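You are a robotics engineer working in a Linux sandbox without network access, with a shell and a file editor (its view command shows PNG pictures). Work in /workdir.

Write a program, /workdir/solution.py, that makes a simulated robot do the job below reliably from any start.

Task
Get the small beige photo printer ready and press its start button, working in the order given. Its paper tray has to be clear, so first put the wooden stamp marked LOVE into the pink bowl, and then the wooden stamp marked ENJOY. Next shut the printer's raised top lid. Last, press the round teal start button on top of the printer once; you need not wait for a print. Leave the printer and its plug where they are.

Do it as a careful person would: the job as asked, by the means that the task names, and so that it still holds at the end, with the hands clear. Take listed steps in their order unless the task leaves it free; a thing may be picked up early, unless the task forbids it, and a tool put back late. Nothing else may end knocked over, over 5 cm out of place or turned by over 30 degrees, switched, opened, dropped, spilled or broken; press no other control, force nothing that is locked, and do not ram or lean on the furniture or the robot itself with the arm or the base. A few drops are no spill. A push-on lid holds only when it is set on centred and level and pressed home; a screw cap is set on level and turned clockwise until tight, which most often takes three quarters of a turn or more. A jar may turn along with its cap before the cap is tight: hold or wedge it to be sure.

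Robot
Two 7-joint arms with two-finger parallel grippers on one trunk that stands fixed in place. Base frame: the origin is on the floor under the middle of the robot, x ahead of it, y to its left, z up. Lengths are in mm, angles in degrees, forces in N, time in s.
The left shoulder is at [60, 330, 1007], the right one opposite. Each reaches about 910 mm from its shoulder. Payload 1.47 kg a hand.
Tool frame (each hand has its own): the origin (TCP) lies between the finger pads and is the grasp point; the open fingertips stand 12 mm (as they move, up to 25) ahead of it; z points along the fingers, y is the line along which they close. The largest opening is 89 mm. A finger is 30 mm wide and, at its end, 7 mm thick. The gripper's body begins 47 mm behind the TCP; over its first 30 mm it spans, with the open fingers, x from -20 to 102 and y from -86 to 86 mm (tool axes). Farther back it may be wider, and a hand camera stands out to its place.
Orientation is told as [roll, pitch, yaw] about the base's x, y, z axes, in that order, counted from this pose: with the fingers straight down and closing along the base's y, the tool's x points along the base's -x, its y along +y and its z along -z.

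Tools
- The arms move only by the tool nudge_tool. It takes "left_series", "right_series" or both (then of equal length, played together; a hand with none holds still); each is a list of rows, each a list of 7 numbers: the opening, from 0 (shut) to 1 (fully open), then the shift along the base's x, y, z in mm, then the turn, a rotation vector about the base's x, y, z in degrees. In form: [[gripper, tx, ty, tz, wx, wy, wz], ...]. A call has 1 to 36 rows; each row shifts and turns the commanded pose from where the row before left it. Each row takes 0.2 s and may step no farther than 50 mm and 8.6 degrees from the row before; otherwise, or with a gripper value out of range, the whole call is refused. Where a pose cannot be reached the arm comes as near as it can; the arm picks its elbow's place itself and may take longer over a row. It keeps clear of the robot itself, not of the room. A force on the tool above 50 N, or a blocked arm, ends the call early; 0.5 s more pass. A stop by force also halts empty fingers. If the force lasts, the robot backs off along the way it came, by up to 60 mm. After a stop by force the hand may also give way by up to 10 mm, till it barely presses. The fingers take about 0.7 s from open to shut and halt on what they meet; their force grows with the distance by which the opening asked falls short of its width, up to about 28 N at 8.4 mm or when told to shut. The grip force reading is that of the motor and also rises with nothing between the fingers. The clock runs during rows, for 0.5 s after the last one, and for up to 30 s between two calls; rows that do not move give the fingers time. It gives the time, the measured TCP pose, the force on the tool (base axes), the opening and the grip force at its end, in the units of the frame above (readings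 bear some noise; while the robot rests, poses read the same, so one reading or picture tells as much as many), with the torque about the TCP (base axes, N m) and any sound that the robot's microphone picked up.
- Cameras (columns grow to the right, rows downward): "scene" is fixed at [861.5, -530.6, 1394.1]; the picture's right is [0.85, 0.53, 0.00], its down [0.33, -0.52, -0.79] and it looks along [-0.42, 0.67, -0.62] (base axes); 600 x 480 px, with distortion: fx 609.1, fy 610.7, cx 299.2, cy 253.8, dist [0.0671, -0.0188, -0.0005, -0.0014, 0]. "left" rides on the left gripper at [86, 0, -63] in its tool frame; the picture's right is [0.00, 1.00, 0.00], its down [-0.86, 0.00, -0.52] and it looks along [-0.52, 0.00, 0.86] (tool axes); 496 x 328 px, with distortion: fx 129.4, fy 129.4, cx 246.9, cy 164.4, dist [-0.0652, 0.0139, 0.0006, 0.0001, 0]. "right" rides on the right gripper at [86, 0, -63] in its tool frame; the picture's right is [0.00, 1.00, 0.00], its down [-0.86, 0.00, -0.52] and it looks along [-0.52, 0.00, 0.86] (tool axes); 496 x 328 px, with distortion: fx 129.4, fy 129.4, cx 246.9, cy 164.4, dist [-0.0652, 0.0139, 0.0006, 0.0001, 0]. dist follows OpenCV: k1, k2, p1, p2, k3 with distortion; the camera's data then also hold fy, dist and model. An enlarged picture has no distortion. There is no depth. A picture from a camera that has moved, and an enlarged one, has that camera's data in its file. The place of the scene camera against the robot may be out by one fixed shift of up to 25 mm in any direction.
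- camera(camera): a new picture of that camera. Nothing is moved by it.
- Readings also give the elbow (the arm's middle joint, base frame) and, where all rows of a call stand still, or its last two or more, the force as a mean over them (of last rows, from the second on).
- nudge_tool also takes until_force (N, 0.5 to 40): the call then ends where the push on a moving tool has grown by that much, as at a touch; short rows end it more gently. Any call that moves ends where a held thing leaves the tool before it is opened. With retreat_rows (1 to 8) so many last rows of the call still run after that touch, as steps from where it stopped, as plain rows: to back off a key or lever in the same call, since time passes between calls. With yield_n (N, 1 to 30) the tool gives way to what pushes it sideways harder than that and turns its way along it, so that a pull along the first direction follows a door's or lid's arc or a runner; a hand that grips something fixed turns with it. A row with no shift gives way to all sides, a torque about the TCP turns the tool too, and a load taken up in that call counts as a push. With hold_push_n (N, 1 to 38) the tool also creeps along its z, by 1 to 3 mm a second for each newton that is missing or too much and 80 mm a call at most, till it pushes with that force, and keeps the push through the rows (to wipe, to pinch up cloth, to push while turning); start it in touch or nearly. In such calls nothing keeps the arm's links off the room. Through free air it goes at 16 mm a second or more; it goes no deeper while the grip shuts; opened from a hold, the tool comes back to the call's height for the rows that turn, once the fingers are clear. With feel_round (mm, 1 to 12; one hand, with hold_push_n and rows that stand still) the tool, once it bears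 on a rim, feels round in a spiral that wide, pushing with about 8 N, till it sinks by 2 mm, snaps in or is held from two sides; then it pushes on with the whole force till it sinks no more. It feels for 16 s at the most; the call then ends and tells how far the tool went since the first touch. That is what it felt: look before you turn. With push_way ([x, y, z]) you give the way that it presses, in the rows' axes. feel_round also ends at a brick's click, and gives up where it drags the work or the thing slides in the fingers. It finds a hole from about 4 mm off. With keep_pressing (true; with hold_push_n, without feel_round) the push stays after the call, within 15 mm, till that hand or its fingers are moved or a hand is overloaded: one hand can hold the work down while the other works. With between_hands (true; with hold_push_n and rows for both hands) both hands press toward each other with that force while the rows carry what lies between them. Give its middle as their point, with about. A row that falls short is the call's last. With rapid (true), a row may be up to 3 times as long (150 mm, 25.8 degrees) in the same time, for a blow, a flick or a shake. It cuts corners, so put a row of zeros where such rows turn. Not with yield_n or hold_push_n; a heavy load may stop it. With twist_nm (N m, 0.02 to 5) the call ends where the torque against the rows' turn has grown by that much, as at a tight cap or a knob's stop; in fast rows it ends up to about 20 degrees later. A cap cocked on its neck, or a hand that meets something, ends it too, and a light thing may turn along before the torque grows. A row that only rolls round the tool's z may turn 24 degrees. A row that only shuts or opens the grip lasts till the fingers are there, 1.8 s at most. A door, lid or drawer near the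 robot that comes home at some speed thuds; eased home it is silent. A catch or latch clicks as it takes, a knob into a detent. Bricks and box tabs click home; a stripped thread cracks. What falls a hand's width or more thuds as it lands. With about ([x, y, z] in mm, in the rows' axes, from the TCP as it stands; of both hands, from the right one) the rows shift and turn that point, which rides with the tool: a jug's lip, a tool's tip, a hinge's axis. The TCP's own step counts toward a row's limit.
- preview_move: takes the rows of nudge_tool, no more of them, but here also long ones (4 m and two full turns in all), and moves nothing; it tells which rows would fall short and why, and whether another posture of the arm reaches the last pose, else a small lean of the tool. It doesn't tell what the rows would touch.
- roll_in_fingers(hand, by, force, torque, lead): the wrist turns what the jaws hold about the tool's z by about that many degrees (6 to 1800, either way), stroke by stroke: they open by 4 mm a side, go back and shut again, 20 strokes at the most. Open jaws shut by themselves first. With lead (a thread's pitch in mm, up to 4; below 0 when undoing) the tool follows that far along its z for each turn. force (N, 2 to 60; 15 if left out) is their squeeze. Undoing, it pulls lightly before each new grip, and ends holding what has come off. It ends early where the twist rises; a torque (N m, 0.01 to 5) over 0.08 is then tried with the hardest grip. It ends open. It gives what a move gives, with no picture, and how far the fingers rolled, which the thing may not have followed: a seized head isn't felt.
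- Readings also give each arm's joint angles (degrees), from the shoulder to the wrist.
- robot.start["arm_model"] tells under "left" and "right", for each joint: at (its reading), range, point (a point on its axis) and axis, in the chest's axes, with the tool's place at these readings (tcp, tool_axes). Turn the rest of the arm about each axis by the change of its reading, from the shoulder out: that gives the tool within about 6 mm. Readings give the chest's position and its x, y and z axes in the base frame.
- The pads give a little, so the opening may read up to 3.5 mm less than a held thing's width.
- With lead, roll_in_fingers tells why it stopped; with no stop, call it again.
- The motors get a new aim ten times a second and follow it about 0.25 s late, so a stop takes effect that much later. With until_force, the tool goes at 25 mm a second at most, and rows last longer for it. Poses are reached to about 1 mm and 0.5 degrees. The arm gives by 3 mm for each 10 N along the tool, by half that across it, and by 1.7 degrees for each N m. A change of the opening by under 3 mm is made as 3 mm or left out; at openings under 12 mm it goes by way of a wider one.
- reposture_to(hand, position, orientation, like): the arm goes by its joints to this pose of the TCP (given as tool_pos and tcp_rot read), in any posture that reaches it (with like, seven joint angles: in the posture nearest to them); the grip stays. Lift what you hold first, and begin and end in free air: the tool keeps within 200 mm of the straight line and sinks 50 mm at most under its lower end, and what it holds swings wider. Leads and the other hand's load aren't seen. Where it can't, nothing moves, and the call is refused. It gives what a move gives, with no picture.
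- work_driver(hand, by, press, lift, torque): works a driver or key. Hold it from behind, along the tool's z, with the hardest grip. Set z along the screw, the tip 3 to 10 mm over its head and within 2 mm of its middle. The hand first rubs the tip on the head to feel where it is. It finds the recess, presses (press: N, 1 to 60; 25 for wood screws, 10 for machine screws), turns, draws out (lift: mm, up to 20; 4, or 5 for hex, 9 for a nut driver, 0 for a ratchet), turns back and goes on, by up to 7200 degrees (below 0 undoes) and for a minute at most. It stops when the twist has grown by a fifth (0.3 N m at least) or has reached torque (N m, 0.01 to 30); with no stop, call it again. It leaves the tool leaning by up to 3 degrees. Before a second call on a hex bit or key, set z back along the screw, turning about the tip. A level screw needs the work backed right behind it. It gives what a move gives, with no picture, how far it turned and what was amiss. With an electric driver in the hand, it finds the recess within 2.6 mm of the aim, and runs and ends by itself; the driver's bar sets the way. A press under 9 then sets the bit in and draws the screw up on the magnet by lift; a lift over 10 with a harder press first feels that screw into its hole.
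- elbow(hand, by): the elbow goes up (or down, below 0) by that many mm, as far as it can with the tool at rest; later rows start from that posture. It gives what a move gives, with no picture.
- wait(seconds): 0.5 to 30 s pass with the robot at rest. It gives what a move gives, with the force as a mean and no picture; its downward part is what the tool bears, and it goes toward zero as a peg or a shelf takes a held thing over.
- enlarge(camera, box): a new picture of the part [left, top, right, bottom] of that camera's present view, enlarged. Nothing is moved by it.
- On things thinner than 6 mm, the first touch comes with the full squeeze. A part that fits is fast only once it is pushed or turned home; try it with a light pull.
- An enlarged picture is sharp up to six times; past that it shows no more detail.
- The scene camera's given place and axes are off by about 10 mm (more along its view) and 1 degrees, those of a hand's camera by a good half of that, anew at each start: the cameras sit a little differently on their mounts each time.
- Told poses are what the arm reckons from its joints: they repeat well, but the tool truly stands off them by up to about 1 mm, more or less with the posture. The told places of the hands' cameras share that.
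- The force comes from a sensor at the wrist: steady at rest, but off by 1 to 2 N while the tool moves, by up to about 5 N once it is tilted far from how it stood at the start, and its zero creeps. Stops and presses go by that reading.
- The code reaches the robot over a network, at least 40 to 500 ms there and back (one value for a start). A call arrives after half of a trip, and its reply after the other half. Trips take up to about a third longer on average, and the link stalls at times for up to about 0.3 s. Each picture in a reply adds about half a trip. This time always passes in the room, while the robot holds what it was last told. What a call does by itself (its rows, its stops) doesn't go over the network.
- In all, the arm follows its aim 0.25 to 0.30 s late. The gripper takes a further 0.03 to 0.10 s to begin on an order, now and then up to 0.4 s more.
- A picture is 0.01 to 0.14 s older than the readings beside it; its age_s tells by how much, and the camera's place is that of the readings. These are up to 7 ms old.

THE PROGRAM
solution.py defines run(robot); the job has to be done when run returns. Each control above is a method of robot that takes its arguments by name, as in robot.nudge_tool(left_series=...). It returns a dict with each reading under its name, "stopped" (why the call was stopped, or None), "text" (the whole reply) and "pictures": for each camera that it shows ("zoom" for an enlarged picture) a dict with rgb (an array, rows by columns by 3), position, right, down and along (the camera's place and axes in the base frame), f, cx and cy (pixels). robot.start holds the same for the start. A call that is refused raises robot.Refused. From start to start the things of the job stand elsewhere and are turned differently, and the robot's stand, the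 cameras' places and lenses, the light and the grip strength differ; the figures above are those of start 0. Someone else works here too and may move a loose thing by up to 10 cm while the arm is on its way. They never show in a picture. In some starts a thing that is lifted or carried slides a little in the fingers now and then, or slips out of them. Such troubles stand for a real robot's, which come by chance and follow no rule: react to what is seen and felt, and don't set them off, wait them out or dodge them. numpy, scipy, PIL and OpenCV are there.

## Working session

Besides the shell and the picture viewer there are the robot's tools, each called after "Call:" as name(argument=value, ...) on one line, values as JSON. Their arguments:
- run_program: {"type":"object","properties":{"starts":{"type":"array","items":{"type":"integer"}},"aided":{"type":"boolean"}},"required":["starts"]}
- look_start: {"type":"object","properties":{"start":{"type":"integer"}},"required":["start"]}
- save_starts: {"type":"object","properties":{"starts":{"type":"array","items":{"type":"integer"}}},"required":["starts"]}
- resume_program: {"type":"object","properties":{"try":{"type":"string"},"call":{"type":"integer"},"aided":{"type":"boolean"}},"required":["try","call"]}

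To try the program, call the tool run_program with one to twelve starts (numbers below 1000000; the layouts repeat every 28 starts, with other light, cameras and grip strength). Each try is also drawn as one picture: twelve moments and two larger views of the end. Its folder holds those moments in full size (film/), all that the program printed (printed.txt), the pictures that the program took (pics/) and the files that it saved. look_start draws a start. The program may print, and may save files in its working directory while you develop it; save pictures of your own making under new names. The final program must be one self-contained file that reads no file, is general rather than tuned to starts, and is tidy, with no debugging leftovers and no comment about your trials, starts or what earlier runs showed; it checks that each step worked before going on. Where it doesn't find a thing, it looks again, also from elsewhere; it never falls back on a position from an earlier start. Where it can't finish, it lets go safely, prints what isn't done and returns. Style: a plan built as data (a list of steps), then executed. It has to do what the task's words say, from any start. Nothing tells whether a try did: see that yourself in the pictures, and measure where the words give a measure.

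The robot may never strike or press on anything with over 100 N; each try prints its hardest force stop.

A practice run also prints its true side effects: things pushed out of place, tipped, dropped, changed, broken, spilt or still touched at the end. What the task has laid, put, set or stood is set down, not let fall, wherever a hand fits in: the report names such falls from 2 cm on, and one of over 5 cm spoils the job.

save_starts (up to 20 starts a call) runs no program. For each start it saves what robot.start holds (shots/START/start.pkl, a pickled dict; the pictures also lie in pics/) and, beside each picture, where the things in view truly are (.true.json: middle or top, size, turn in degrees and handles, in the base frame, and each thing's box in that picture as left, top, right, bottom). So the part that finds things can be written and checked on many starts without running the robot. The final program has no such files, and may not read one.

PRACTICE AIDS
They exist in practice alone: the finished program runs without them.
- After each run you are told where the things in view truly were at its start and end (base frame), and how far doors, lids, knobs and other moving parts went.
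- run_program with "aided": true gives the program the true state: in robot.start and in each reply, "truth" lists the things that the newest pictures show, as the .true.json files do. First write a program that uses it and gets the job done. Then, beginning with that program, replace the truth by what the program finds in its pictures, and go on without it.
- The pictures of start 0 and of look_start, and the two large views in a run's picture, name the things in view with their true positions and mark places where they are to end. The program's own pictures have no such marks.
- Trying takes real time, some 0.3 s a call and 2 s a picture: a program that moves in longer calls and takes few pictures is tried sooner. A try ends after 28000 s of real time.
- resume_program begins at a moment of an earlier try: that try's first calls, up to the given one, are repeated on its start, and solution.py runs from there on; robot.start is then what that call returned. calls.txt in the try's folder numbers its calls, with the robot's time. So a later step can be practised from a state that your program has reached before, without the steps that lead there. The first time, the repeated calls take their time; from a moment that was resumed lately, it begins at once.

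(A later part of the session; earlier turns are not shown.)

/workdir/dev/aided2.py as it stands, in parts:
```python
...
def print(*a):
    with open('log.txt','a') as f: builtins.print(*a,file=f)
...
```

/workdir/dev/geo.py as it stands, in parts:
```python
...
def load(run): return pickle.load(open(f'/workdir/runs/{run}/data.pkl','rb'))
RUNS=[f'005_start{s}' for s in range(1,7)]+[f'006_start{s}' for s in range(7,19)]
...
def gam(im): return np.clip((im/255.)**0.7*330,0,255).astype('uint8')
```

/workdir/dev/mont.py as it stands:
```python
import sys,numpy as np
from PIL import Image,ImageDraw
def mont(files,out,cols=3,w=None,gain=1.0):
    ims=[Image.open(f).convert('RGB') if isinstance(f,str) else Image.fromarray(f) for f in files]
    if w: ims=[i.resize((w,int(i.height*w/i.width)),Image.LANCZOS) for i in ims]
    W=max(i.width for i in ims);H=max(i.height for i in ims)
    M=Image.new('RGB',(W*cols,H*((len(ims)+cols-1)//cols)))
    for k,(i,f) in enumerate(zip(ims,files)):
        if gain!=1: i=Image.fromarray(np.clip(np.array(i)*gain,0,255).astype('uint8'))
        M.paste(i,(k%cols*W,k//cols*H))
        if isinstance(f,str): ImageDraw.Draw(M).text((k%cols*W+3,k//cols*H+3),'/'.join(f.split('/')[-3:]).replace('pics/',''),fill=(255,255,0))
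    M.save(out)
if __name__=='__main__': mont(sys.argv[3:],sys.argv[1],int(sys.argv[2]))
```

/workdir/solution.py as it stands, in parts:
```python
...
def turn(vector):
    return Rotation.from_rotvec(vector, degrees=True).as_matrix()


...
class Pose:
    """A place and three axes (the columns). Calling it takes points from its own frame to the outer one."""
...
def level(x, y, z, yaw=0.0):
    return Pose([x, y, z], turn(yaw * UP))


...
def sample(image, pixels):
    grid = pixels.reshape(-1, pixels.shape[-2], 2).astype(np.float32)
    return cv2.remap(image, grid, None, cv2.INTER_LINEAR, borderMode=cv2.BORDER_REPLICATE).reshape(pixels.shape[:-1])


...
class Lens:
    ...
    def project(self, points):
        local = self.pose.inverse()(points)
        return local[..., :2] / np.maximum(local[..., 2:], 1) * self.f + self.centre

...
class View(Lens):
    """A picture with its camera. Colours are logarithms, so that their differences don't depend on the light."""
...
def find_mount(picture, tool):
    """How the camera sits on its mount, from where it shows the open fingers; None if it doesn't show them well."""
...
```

Call:
run_program(starts=[23,25])

```text
start 23: the program ran to its end; ended at 315 s after 160 calls; force stops 0; side effects: none; picture: runs/007_start23/film.png
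truly, at the start (base frame, mm): love stamp middle [590.0, -30.0, 799.0], turned -90.0 degrees; pink bead bowl middle [642.0, 394.0, 780.0], turned 148.0 degrees; enjoy stamp middle [645.0, -30.0, 799.0], turned -90.0 degrees; printer lid middle [789.0, -30.0, 859.0], turned to 44.7 degrees (shut 0.0, open 100.0); print key middle [726.0, -92.0, 831.0], slid to -0.0 (shut 0.0, open 3.0); blank chipboard tag middle [738.0, -240.0, 764.0], turned -87.0 degrees; photo printer middle [699.0, -30.0, 794.0], turned -90.0 degrees; ink ribbon cassette middle [779.0, -30.0, 814.0], turned -90.0 degrees; blank chipboard tag middle [742.0, -335.0, 764.0], turned -92.0 degrees
truly, at the end (base frame, mm): love stamp middle [639.0, 393.0, 782.0], turned -42.0 degrees; pink bead bowl middle [641.0, 394.0, 780.0], turned 149.0 degrees; enjoy stamp middle [656.0, 410.0, 808.0], turned -42.0 degrees; printer lid middle [789.0, -30.0, 859.0], turned to 44.5 degrees (shut 0.0, open 100.0); print key middle [726.0, -92.0, 831.0], slid to -0.0 (shut 0.0, open 3.0); album cover middle [802.0, 348.0, 822.0], turned to 139.3 degrees (shut 0.0, open 194.0)
truly, parts that move: printer lid turns from 0 (shut) to 100 (open) degrees: 44.7 at the start, 44.5 to 44.7 on the way, 44.5 at the end; print key slides from 0 (shut) to 3 (open) mm: -0 at the start, -0 to -0 on the way, -0 at the end; pink page turns from 0 (shut) to 186 (open) degrees: 10.6 at the start, 10.6 to 10.6 on the way, 10.6 at the end; teal page turns from 0 (shut) to 182 (open) degrees: 6.8 at the start, 6.8 to 6.8 on the way, 6.8 at the end; gold dotted page turns from 0 (shut) to 178 (open) degrees: 3.2 at the start, 3.2 to 3.2 on the way, 3.2 at the end; album cover turns from 0 (shut) to 194 (open) degrees: 139.3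 at the start, 139.3 to 139.3 on the way, 139.3 at the end; lamp button slides from 0 (shut) to 4 (open) mm: -0 at the start, -0 to -0 on the way, -0 at the end
Trying to put the stamp ENJOY into the bowl: the stamp ENJOY does not lie in the bowl.
Trying to put the stamp ENJOY into the bowl: the right camera does not show the fingers well.
Trying to put the stamp ENJOY into the bowl: the stamp ENJOY is not to be seen.
Trying to put the stamp ENJOY into the bowl: the stamp ENJOY is not to be seen.
Trying to put the stamp ENJOY into the bowl: the stamp ENJOY is not to be seen.
Not done: put the stamp ENJOY into the bowl; shut the printer's lid; press the start button; take the hands clear

start 25: the program ran to its end; ended at 156 s after 93 calls; force stops 1, the hardest at 50 N; side effects: none; picture: runs/007_start25/film.png
truly, at the start (base frame, mm): love stamp middle [640.0, -130.0, 799.0], turned -90.0 degrees; pink bead bowl middle [587.0, 125.0, 780.0], turned 10.0 degrees; enjoy stamp middle [695.0, -130.0, 799.0], turned -90.0 degrees; printer lid middle [839.0, -130.0, 859.0], turned to 44.7 degrees (shut 0.0, open 100.0); print key middle [776.0, -192.0, 831.0], slid to -0.0 (shut 0.0, open 3.0); blank chipboard tag middle [788.0, -340.0, 764.0], turned -87.0 degrees; blank chipboard tag middle [792.0, -435.0, 764.0], turned -92.0 degrees; craft mat middle [830.0, -435.0, 761.0], turned -90.0 degrees; photo printer middle [749.0, -130.0, 794.0], turned -90.0 degrees; blank chipboard tag middle [796.0, -530.0, 764.0], turned -85.0 degrees; ink ribbon cassette middle [829.0, -130.0, 814.0], turned -90.0 degrees; photo printer cord middle [872.0, -256.0, 781.0]
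truly, at the end (base frame, mm): love stamp middle [576.0, 134.0, 784.0], turned -131.0 degrees; pink bead bowl middle [587.0, 125.0, 780.0], turned 10.0 degrees; enjoy stamp middle [599.0, 114.0, 795.0], turned -131.0 degrees; printer lid middle [827.0, -130.0, 832.0], turned to -0.0 degrees (shut 0.0, open 100.0); print key middle [776.0, -192.0, 831.0], slid to -0.0 (shut 0.0, open 3.0)
truly, parts that move: printer lid turns from 0 (shut) to 100 (open) degrees: 44.7 at the start, -0 to 48.1 on the way, -0 at the end; print key slides from 0 (shut) to 3 (open) mm: -0 at the start, -0 to 2.4 on the way, -0 at the end; pink page turns from 0 (shut) to 186 (open) degrees: 10.6 at the start, 10.6 to 10.6 on the way, 10.6 at the end; teal page turns from 0 (shut) to 182 (open) degrees: 6.8 at the start, 6.8 to 6.8 on the way, 6.8 at the end; gold dotted page turns from 0 (shut) to 178 (open) degrees: 3.2 at the start, 3.2 to 3.2 on the way, 3.2 at the end; album cover turns from 0 (shut) to 194 (open) degrees: 139.3 at the start, 139.3 to 139.3 on the way, 139.3 at the end
Trying to shut the printer's lid: the right hand met something on its way.
Trying to shut the printer's lid: the right hand met something on its way.
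Done.
```

```bash
cd /workdir; head -90 runs/007_start23/log.txt | cut -c1-170; echo; sed -n '/shut the/,$p' runs/007_start25/log.txt | cut -c1-220
```

```text
== turn the cameras to the table
  at left 3.6 [379.4, 381.0, 1076.5] [-0.6, 1.0, -0.4] [0.2, -0.3, 0.0] 88.7 None []
  at left 7.5 [379.5, 380.4, 1076.7] [-0.5, 0.4, -0.2] [-0.2, 0.0, 0.1] 88.7 None []
  at right 11.3 [380.1, -379.7, 1077.1] [0.1, 0.3, 0.2] [0.2, 0.1, -0.1] 88.7 None []
  at right 15.2 [380.6, -379.9, 1077.4] [0.6, 0.1, 0.5] [0.1, -0.1, 0.0] 88.7 None []
== find the printer
  at left 18.6 [456.4, 49.7, 989.0] [-0.6, -0.3, 0.1] [-0.3, 0.0, 0.0] 88.7 None []
  pic 0
mount [-2.38, 3.67, -5.97, 0.65, -0.03, -0.62] 0.97
  pic 1
bowl [648.41, 399.32] 0.17 0.62
find printer 0.75652206 [728.65, -30.65, 826.9] -0.0
  at left 23.1 [615.1, -29.9, 949.2] [-0.55, 0.75, 0.3] [-0.1, 0.0, 0.5] 88.7 None []
  pic 2
printer [727.13, -30.28, 830.43, -0.15] 0.72
== find the pink bowl
  at left 27.6 [604.4, 400.6, 992.4] [-1.01, 1.28, -1.03] [-0.3, -0.1, 0.3] 88.7 None []
  pic 3
bowl [645.59, 393.93] 0.21 1.0
== put the stamp LOVE into the bowl
  at left 32.2 [587.8, -29.0, 932.8] [-1.33, 1.03, -0.63] [0.1, 0.0, 0.2] 88.7 None []
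  pic 4
word LOVE [591.74, -30.43, 797.55] -0.16 [-0.03, 0.0] 0.98
  at left 34.8 [585.2, -28.6, 859.0] [-1.55, 1.8, -0.87] [-0.2, 0.1, 0.3] 80.1 None []
  pic 5
word LOVE [590.99, -30.36, 798.2] -0.08 [-0.06, 0.0] 0.99
  at left 36.9 [584.2, -28.5, 852.3] [-1.79, 1.83, -0.22] [-0.3, -0.1, 0.2] 80.1 None []
  at left 39.5 [584.3, -28.3, 819.8] [-1.69, 2.03, -0.72] [-0.1, 0.1, 0.3] 80.1 None []
  pic 6
word LOVE [590.28, -30.66, 798.22] 0.03 [-0.06, -0.01] 0.98
  at left 41.9 [584.3, -28.5, 820.3] [-1.69, 1.83, -0.22] [-0.3, 0.0, 0.5] 58.0 None []
  at left 43.6 [584.1, -28.7, 844.4] [-1.89, 1.63, -1.33] [-0.4, 0.0, -0.2] 58.0 None []
  at left 47.2 [609.7, 358.9, 845.4] [-1.3, 1.07, -0.33] [-0.5, 0.0, 0.0] 58.0 None []
  pic 7
bowl [642.44, 393.85] 0.18 0.67
word LOVE [613.93, 363.48, 820.19] 46.02 [-0.09, -0.27] 0.99
held [-7.16, -0.06, 24.96] [-1.3, -2.26, 2.85]
  at left 50.2 [639.1, 392.8, 854.0] [-1.06, 1.62, -0.71] [-0.1, 0.0, -0.2] 58.0 None []
  pic 8
bowl [643.28, 394.73] 0.17 0.4
word LOVE [631.48, 384.8, 830.82] 46.09 [-0.1, 0.16] 0.98
held [-6.76, 0.27, 24.77] [0.4, 0.33, -0.19]
  at left 52.3 [639.1, 392.7, 854.0] [-0.51, 1.67, -0.63] [-0.2, 0.0, -0.3] 58.0 None []
  at left 58.7 [639.0, 392.3, 805.9] [-0.61, 1.27, 11.27] [-0.2, 0.1, -0.3] 58.0 stopped in row 27 (left hand): the force on the tool changed by as much as was asked; the
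rest -19.72
  at left 60.2 [638.6, 392.8, 806.3] [-0.4, 0.5, 0.4] [-0.2, 0.2, 0.2] 63.9 None []
  at left 62.2 [638.9, 392.6, 851.7] [-0.1, 0.3, 0.8] [-0.3, 0.1, 0.1] 63.9 None []
  at left 63.8 [638.6, 392.3, 884.0] [-0.4, 0.0, 0.57] [-0.3, 0.0, 0.3] 63.9 None []
  at left 66.8 [599.2, 394.1, 883.5] [-0.24, 0.25, 0.07] [-0.3, 0.3, 0.1] 88.7 None []
  pic 9
bowl [642.54, 393.98] 0.2 1.0
word LOVE [632.71, 384.61, 782.99] 45.43 [-0.36, -1.53] 0.97
== put the stamp ENJOY into the bowl
  at left 69.2 [598.8, 393.9, 911.5] [-0.64, 0.05, 0.07] [-0.3, -0.1, 0.0] 88.7 None []
  at left 72.9 [588.4, -29.7, 933.8] [-0.73, 0.33, 0.37] [-0.4, 0.2, -0.1] 88.7 None []
  pic 10
word ENJOY [646.92, -30.34, 798.9] -0.21 [0.01, -0.0] 0.96
  at left 75.6 [633.7, -30.0, 859.4] [-0.22, 0.29, 0.18] [-0.5, 0.3, 0.1] 80.1 None []
  pic 11
word ENJOY [646.22, -30.36, 798.23] -0.18 [-0.01, -0.02] 0.99
  at left 77.8 [632.9, -29.7, 850.7] [-0.31, 0.61, 0.16] [-0.3, 0.2, 0.4] 80.1 None []
  at left 80.4 [633.0, -29.5, 818.7] [-0.21, 0.81, 0.16] [-0.4, -0.1, 0.3] 80.1 None []
  pic 12
word ENJOY [645.59, -30.77, 798.29] -0.05 [0.01, -0.04] 0.99
  at left 82.8 [632.9, -29.9, 819.2] [-0.31, 0.41, 0.66] [-0.2, 0.1, 0.6] 58.0 None []
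  at left 84.5 [632.3, -29.5, 843.9] [-0.91, 0.81, 0.22] [-0.1, 0.2, -0.4] 58.0 None []
  at left 88.1 [607.2, 357.8, 844.3] [-0.75, -0.08, 0.62] [-0.3, 0.0, -0.2] 58.0 None []
  pic 13
bowl [641.62, 394.38] 0.15 0.68
word ENJOY [617.05, 367.42, 820.29] 45.85 [-0.06, -1.38] 0.99
held [-0.04, 0.4, 27.68] [-0.57, -0.44, 3.22]
  at left 91.2 [656.5, 410.7, 859.5] [-0.54, -0.17, 0.77] [-0.1, 0.3, 0.0] 58.0 None []
  pic 14
bowl [643.01, 396.14] 0.11 0.44
word ENJOY [653.64, 407.49, 831.77] 46.11 [-0.06, -2.03] 0.93
held [0.29, 0.31, 28.06] [0.33, -0.1, 0.39]
  at left 93.3 [657.2, 410.6, 859.4] [-0.47, -0.67, 0.41] [-0.3, 0.4, -0.1] 58.0 None []
  at left 96.7 [657.0, 411.2, 839.1] [-0.67, -0.07, 40.11] [-0.3, 0.3, 0.0] 58.0 stopped in row 13 (left hand): the force on the tool changed by as much as was asked; the
  at left 98.3 [657.5, 410.7, 837.7] [0.5, -0.5, 38.6] [0.1, 0.8, 0.5] 58.0 stopped in row 3 (left hand): the force on the tool changed by as much as was asked; the comma
rest 7.69
  at left 99.8 [657.5, 410.6, 837.8] [0.0, -0.1, 0.1] [-0.1, 0.1, 0.2] 63.9 None []
  at left 101.8 [657.2, 410.8, 882.9] [-0.3, 0.1, 0.2] [-0.3, 0.1, 0.2] 63.9 None []
  at left 103.1 [657.1, 410.9, 883.9] [-0.4, 0.2, 0.47] [-0.2, 0.0, 0.0] 63.9 None []
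  at left 106.1 [598.6, 394.8, 883.0] [-0.02, 0.42, -0.43] [-0.3, 0.1, 0.1] 88.7 None []
  pic 15
bowl [642.58, 394.19] 0.16 1.0
word ENJOY [635.11, 383.78, 827.79] 46.74 [1.91, 27.95] 0.63
TROUBLE the stamp ENJOY does not lie in the bowl
  at left 108.7 [598.2, 394.9, 951.3] [-0.42, 0.52, -0.13] [-0.3, 0.4, 0.1] 88.7 None []
  at left 110.2 [598.3, 394.9, 951.3] [-0.32, 0.52, -0.13] [-0.3, 0.3, 0.2] 88.7 None []

== shut the printer's lid
  at left 92.5 [543.4, 124.6, 950.9] [-0.32, -0.41, -0.36] [-0.4, 0.1, 0.2] 88.8 None []
  at left 93.6 [543.4, 124.4, 951.0] [-0.32, -0.61, -0.26] [-0.8, 0.1, 0.3] 88.8 None []
  at left 96.5 [379.7, 379.9, 1076.9] [-0.3, -0.1, -0.1] [-0.2, 0.1, 0.1] 88.8 None []
  at right 99.9 [662.8, -130.5, 942.6] [-0.14, -0.4, -0.66] [0.8, -0.6, 1.1] 88.8 None []
  pic 17
mount [-0.72, -4.4, 3.36, -0.1, 0.52, -0.14] 0.97
  pic 18
printer [775.8, -128.84, 827.5, 0.08] 0.69
lid 7.0 0.5660649
  at right 102.7 [809.9, -168.5, 910.2] [-0.82, 0.28, 4.07] [-4.5, -0.7, 6.7] 0.0 None []
  at right 104.0 [809.9, -168.5, 910.2] [-0.82, 0.28, 4.07] [-4.4, -0.5, 6.6] 0.0 None []
  at right 105.2 [810.5, -168.4, 911.2] [-0.22, 0.38, 30.07] [-1.4, -0.2, 3.4] 0.0 stopped in row 2 (right hand): the force on the tool changed by as much as was asked; the commanded pose now lies on the row's line, as f
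TROUBLE the right hand met something on its way
  at right 106.7 [810.6, -169.2, 950.0] [0.1, -0.8, -1.26] [0.7, -0.4, 0.8] 0.0 None []
  at right 108.4 [810.5, -168.9, 950.4] [0.0, -0.5, -0.86] [0.9, -0.5, 0.7] 88.8 None []
== shut the printer's lid
  at right 110.3 [663.2, -130.2, 941.7] [0.4, -1.26, -1.56] [0.9, -0.6, 0.2] 88.8 None []
  pic 19
printer [775.84, -129.18, 827.36, 0.09] 0.7
lid 8.0 0.4724419
  at right 112.5 [803.9, -168.4, 907.0] [-7.26, 0.72, 0.05] [0.1, -0.7, 1.4] 0.0 stopped in row 6 (right hand): the force on the tool passed its limit at 50 N (the readings are from after the stop); the commanded pose is
TROUBLE the right hand met something on its way
  at right 113.8 [804.1, -167.8, 951.6] [0.2, 0.6, 0.34] [1.0, -0.5, 0.2] 0.0 None []
  at right 115.5 [804.2, -167.5, 951.9] [0.3, 0.9, 0.64] [1.1, -0.5, 0.6] 88.8 None []
== shut the printer's lid
  at right 117.4 [663.1, -129.1, 942.9] [0.26, 0.19, -0.36] [0.8, -0.5, 0.6] 88.8 None []
  pic 20
printer [775.8, -129.34, 827.55, 0.08] 0.7
lid 47.0 0.520851
  at right 120.0 [838.4, -169.1, 937.3] [0.22, 0.15, 0.63] [0.8, -0.4, 0.5] 0.0 None []
  at right 121.9 [838.0, -168.7, 911.8] [-0.18, 0.55, 0.13] [0.8, -0.5, 0.7] 0.0 None []
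  at right 128.9 [806.8, -168.7, 861.7] [0.35, 0.59, 6.4] [0.6, -0.6, 1.4] 0.0 stopped in row 32 (right hand): the force on the tool changed by as much as was asked; the commanded pose now lies on the row's line, as far 
gap 1.0
  at right 130.4 [806.4, -169.0, 900.8] [-0.4, -0.3, -0.9] [0.7, -0.3, 0.7] 0.0 None []
  at right 131.5 [806.3, -169.0, 910.8] [-0.5, -0.3, -0.46] [0.7, -0.4, 0.7] 0.0 None []
  at right 133.4 [662.2, -129.3, 942.5] [-0.6, 0.13, -0.76] [0.9, -0.4, 0.5] 88.8 None []
  pic 21
printer [776.02, -129.2, 827.37, 0.09] 0.72
lid 4.0 1.0
== press the start button
  at right 135.4 [732.5, -191.6, 892.4] [-0.62, -0.4, -0.86] [0.9, -0.6, 0.7] 88.8 None []
  pic 22
button [0.09, -1.82] 1.0
  at right 137.0 [776.8, -192.9, 886.3] [0.1, 0.12, -0.22] [0.8, -0.6, 0.7] 0.0 None []
  at right 138.9 [776.7, -192.6, 865.2] [0.0, 0.42, -0.32] [0.9, -0.6, 0.8] 0.0 None []
  at right 140.2 [776.7, -192.5, 865.0] [0.0, 0.52, -0.52] [0.8, -0.6, 0.6] 0.0 None []
  at right 141.5 [776.5, -192.6, 864.0] [-0.2, 0.42, -0.32] [0.7, -0.5, 0.8] 0.0 None []
  at right 142.8 [776.4, -192.6, 863.0] [-0.3, 0.42, -0.12] [0.7, -0.5, 0.8] 0.0 None []
  at right 144.1 [776.6, -192.7, 861.5] [-0.1, 0.32, -0.42] [1.0, -0.6, 1.6] 0.0 None []
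  at right 145.4 [776.7, -192.6, 861.0] [0.0, 0.42, 0.28] [1.2, -0.5, 2.1] 0.0 None []
  at right 146.7 [776.8, -192.4, 859.6] [0.1, 0.62, 0.08] [1.1, -0.5, 2.9] 0.0 None ['heard: click']
  at right 148.2 [776.1, -192.9, 886.3] [-0.6, 0.12, -0.22] [0.7, -0.6, 0.7] 0.0 None []
== take the hands clear
  at right 149.9 [776.3, -192.9, 951.2] [-0.4, 0.12, -0.06] [0.9, -0.3, 0.8] 0.0 None []
  at right 151.6 [776.3, -192.9, 951.2] [-0.4, 0.12, -0.06] [0.8, -0.3, 0.8] 88.8 None []
  at right 155.4 [379.8, -380.8, 1076.4] [-0.2, -0.8, -0.6] [0.8, -0.4, 0.6] 88.8 None []
```

View /workdir/runs/007_start25/film.png

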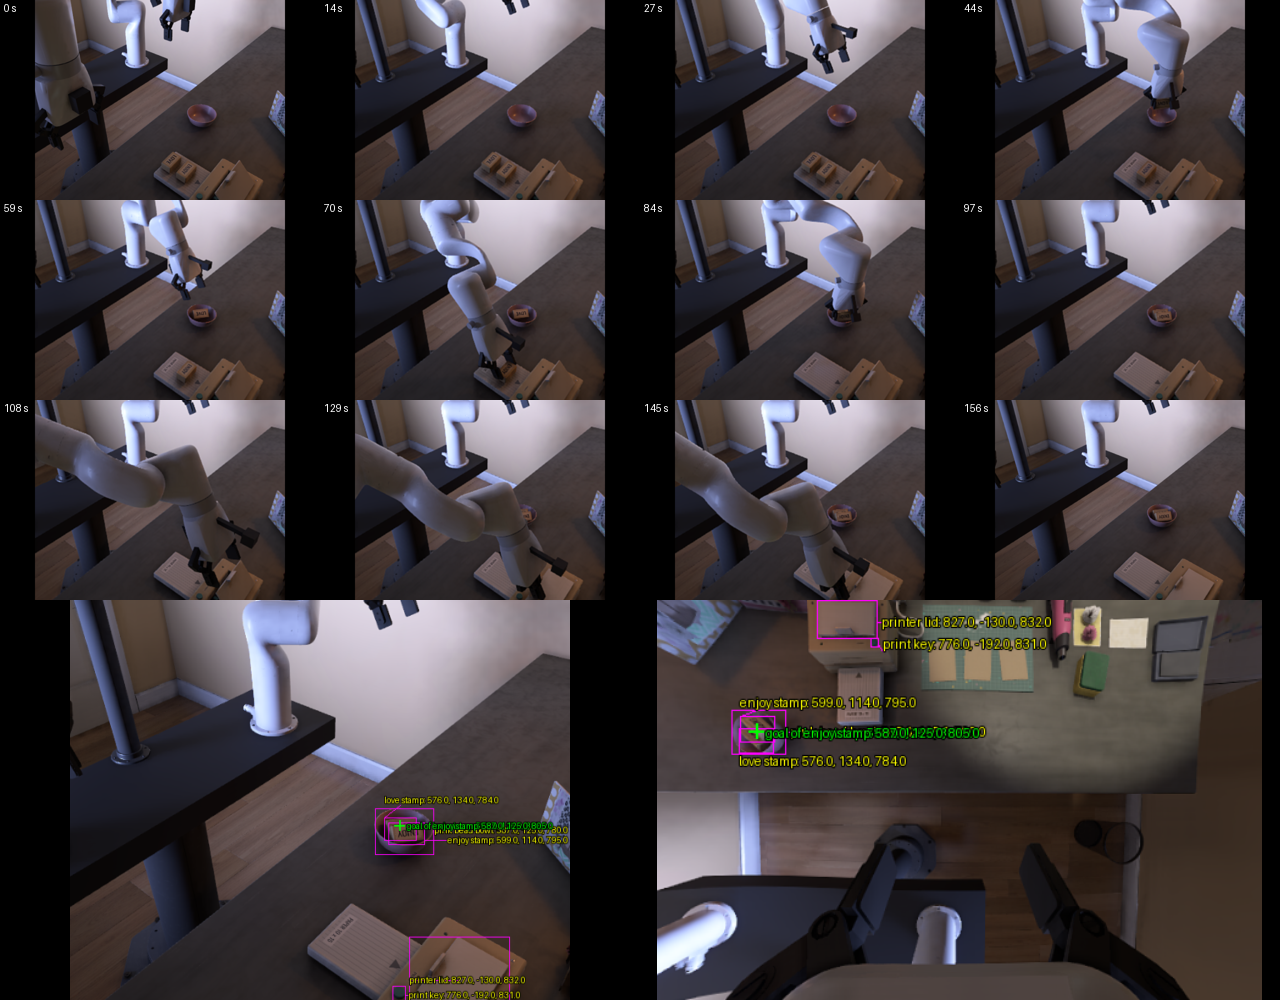

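```bash
cd /workdir; cat > dev/pv.py <<'E'
import sys,pickle
sys.path.insert(0,'/workdir/dev')
from mont import mont
from geo import gam
ims=[]
for a in sys.argv[2:]:
    r,ks=a.split(':'); D=pickle.load(open(f'/workdir/runs/{r}/data.pkl','rb'))
    ims+=[gam(D[int(k)]['pic']['rgb']) for k in ks.split(',')]
mont(ims,'/tmp/m.png',int(sys.argv[1]))
E
python dev/pv.py 3 007_start23:3,7,8,9,13,15 007_start25:18,20,21
```

```text
(no output)
```

View /tmp/m.png

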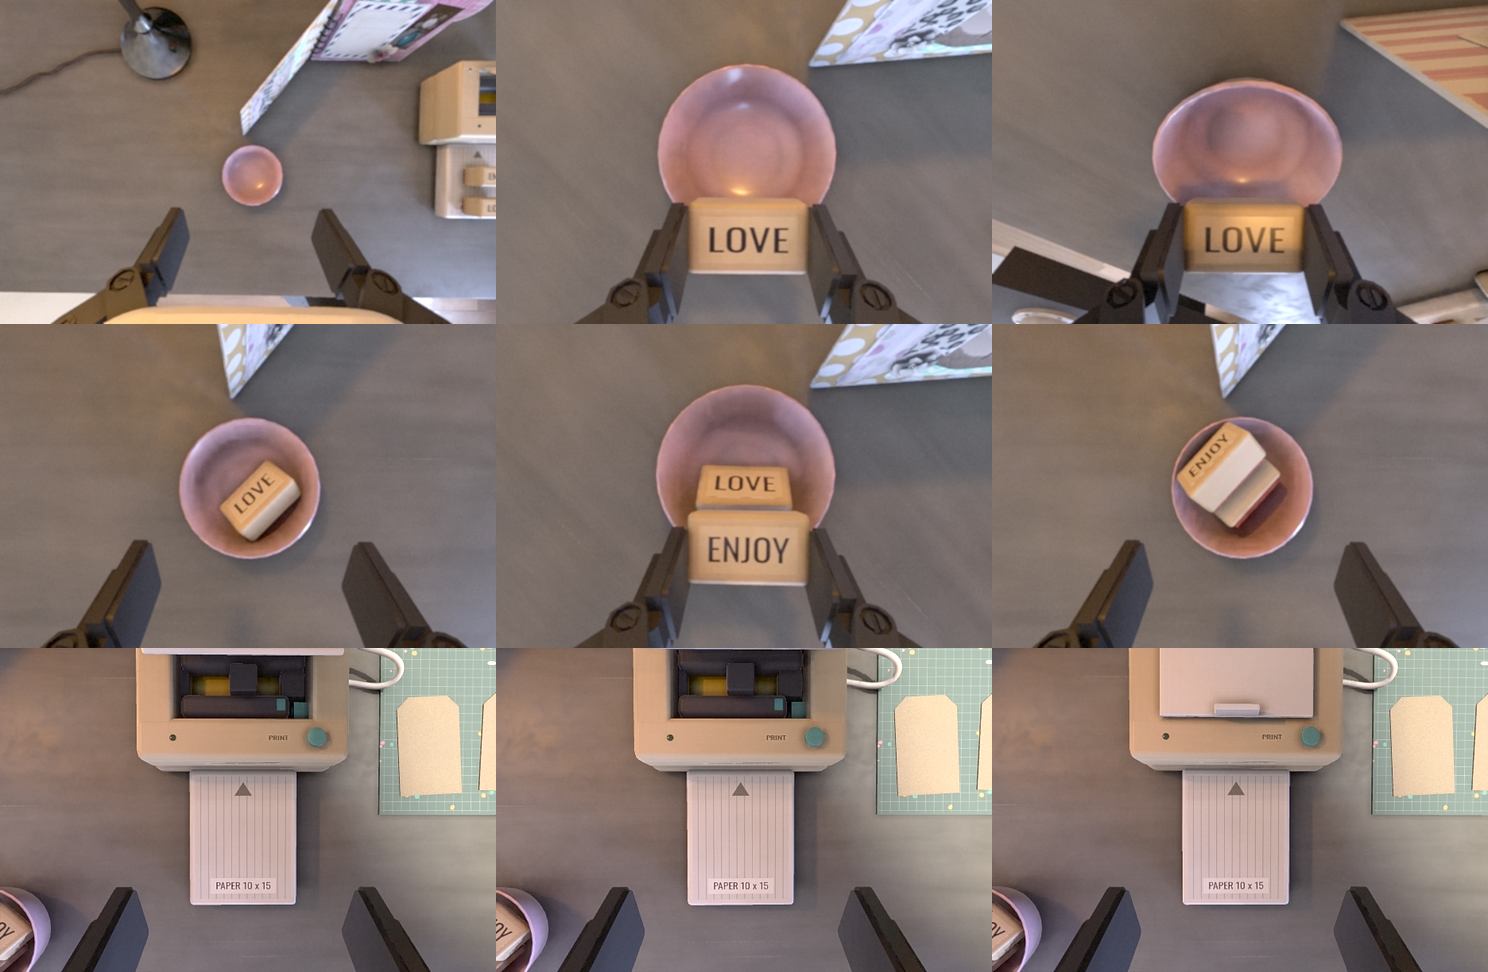

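```bash
cd /workdir; python dev/pv.py 2 007_start23:13,14 007_start25:13,14; python - <<'E'
import sys; sys.path.insert(0,'/workdir'); sys.path.insert(0,'/workdir/dev')
from geo import RUNS,load
import solution as S, numpy as np
S.log=lambda *a:None
np.set_printoptions(suppress=True,linewidth=220)
def lid(view,printer):
    angles=np.arange(0.,90.)
    edge=np.array([(-73,y,-2) for y in range(-45,46,3)])
    pts=np.array([(printer@S.Pose(S.HINGE,S.turn([0,a,0])))(edge) for a in angles])
    top=np.median(S.sample(view.light,view.project(printer([(-5,y,0) for y in range(-45,46,3)]))))
    v=np.median(S.sample(view.light,view.project(pts)),1)-top
    return v
for r in RUNS[::3]:
    D=load(r); d=[x for x in D if x['tag']=='printer'][0]; e=S.find_mount(d['pic'],S.Pose(d['pos'],d['rot']))
    P=S.level(*(np.array(d['truth']['print key']['handles'][0])-S.BUTTON))
    for tag in('printer','printer3'):
        d=[x for x in D if x['tag']==tag][0]
        print(r,tag,lid(S.View(d['pic'],e),P)[:72:3].round(1))
E
```

```text
005_start1 printer [-0.2 -0.3 -0.3 -0.5 -1.2 -1.8 -1.4 -1.5 -1.3 -1.2 -1.2 -1.2 -1.4 -1.6 -1.5 -0.7  0.1 -0.2 -0.2 -0.2 -0.3 -0.3 -0.2 -0.2]
005_start1 printer3 [-0.  -0.   0.1  0.3  0.3  0.3  0.2  0.2  0.2  0.2  0.2  0.2  0.2  0.2  0.2  0.2  0.2  0.2  0.2  0.2  0.2  0.2  0.2  0.2]
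005_start4 printer [-0.3 -0.3 -0.4 -0.5 -0.7 -1.2 -1.8 -1.6 -1.5 -1.3 -1.2 -1.2 -1.2 -1.5 -1.6 -0.3  0.1 -0.2 -0.2 -0.2 -0.3 -0.2 -0.2 -0.2]
005_start4 printer3 [0.1 0.1 0.1 0.1 0.2 0.2 0.2 0.1 0.1 0.1 0.1 0.2 0.2 0.2 0.2 0.2 0.2 0.2 0.2 0.2 0.2 0.2 0.2 0.1]
006_start7 printer [-0.3 -0.4 -0.4 -0.6 -1.3 -2.  -1.7 -1.6 -1.4 -1.3 -1.2 -1.2 -1.2 -1.6 -1.6 -0.3  0.1 -0.3 -0.3 -0.3 -0.4 -0.3 -0.3 -0.3]
006_start7 printer3 [ 0.1 -0.   0.1  0.2  0.3  0.2  0.2  0.1  0.1  0.1  0.1  0.1  0.1  0.1  0.1  0.1  0.1  0.1  0.1  0.1  0.1  0.1  0.1  0.1]
006_start10 printer [-0.2 -0.2 -0.3 -0.3 -0.4 -0.7 -1.7 -1.5 -1.5 -1.3 -1.2 -1.2 -1.2 -1.5 -1.5 -1.4  0.3 -0.3 -0.3 -0.3 -0.3 -0.3 -0.3 -0.3]
006_start10 printer3 [-0.7 -0.7 -0.7 -0.6 -0.2  0.1  0.2  0.2  0.2  0.2  0.2  0.2  0.2  0.2  0.2  0.2  0.2  0.2  0.2  0.2  0.2  0.1  0.1  0.1]
006_start13 printer [-0.9 -1.  -1.3 -1.8 -2.  -1.6 -1.6 -1.5 -1.3 -1.2 -1.2 -1.2 -1.4 -1.6 -1.4  0.3 -0.3 -0.3 -0.3 -0.3 -0.3 -0.3 -0.3 -0.3]
006_start13 printer3 [0.2 0.2 0.2 0.2 0.2 0.2 0.2 0.1 0.1 0.2 0.2 0.2 0.2 0.2 0.2 0.2 0.2 0.2 0.2 0.2 0.2 0.1 0.1 0.1]
006_start16 printer [-0.3 -0.3 -0.4 -0.5 -0.9 -1.8 -2.  -1.7 -1.5 -1.3 -1.2 -1.2 -1.3 -1.6 -1.5 -0.2  0.1 -0.3 -0.3 -0.3 -0.4 -0.3 -0.3 -0.3]
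006_start16 printer3 [0.2 0.2 0.2 0.3 0.3 0.2 0.2 0.1 0.1 0.1 0.1 0.1 0.1 0.1 0.1 0.1 0.1 0.1 0.2 0.2 0.2 0.1 0.1 0.1]
```

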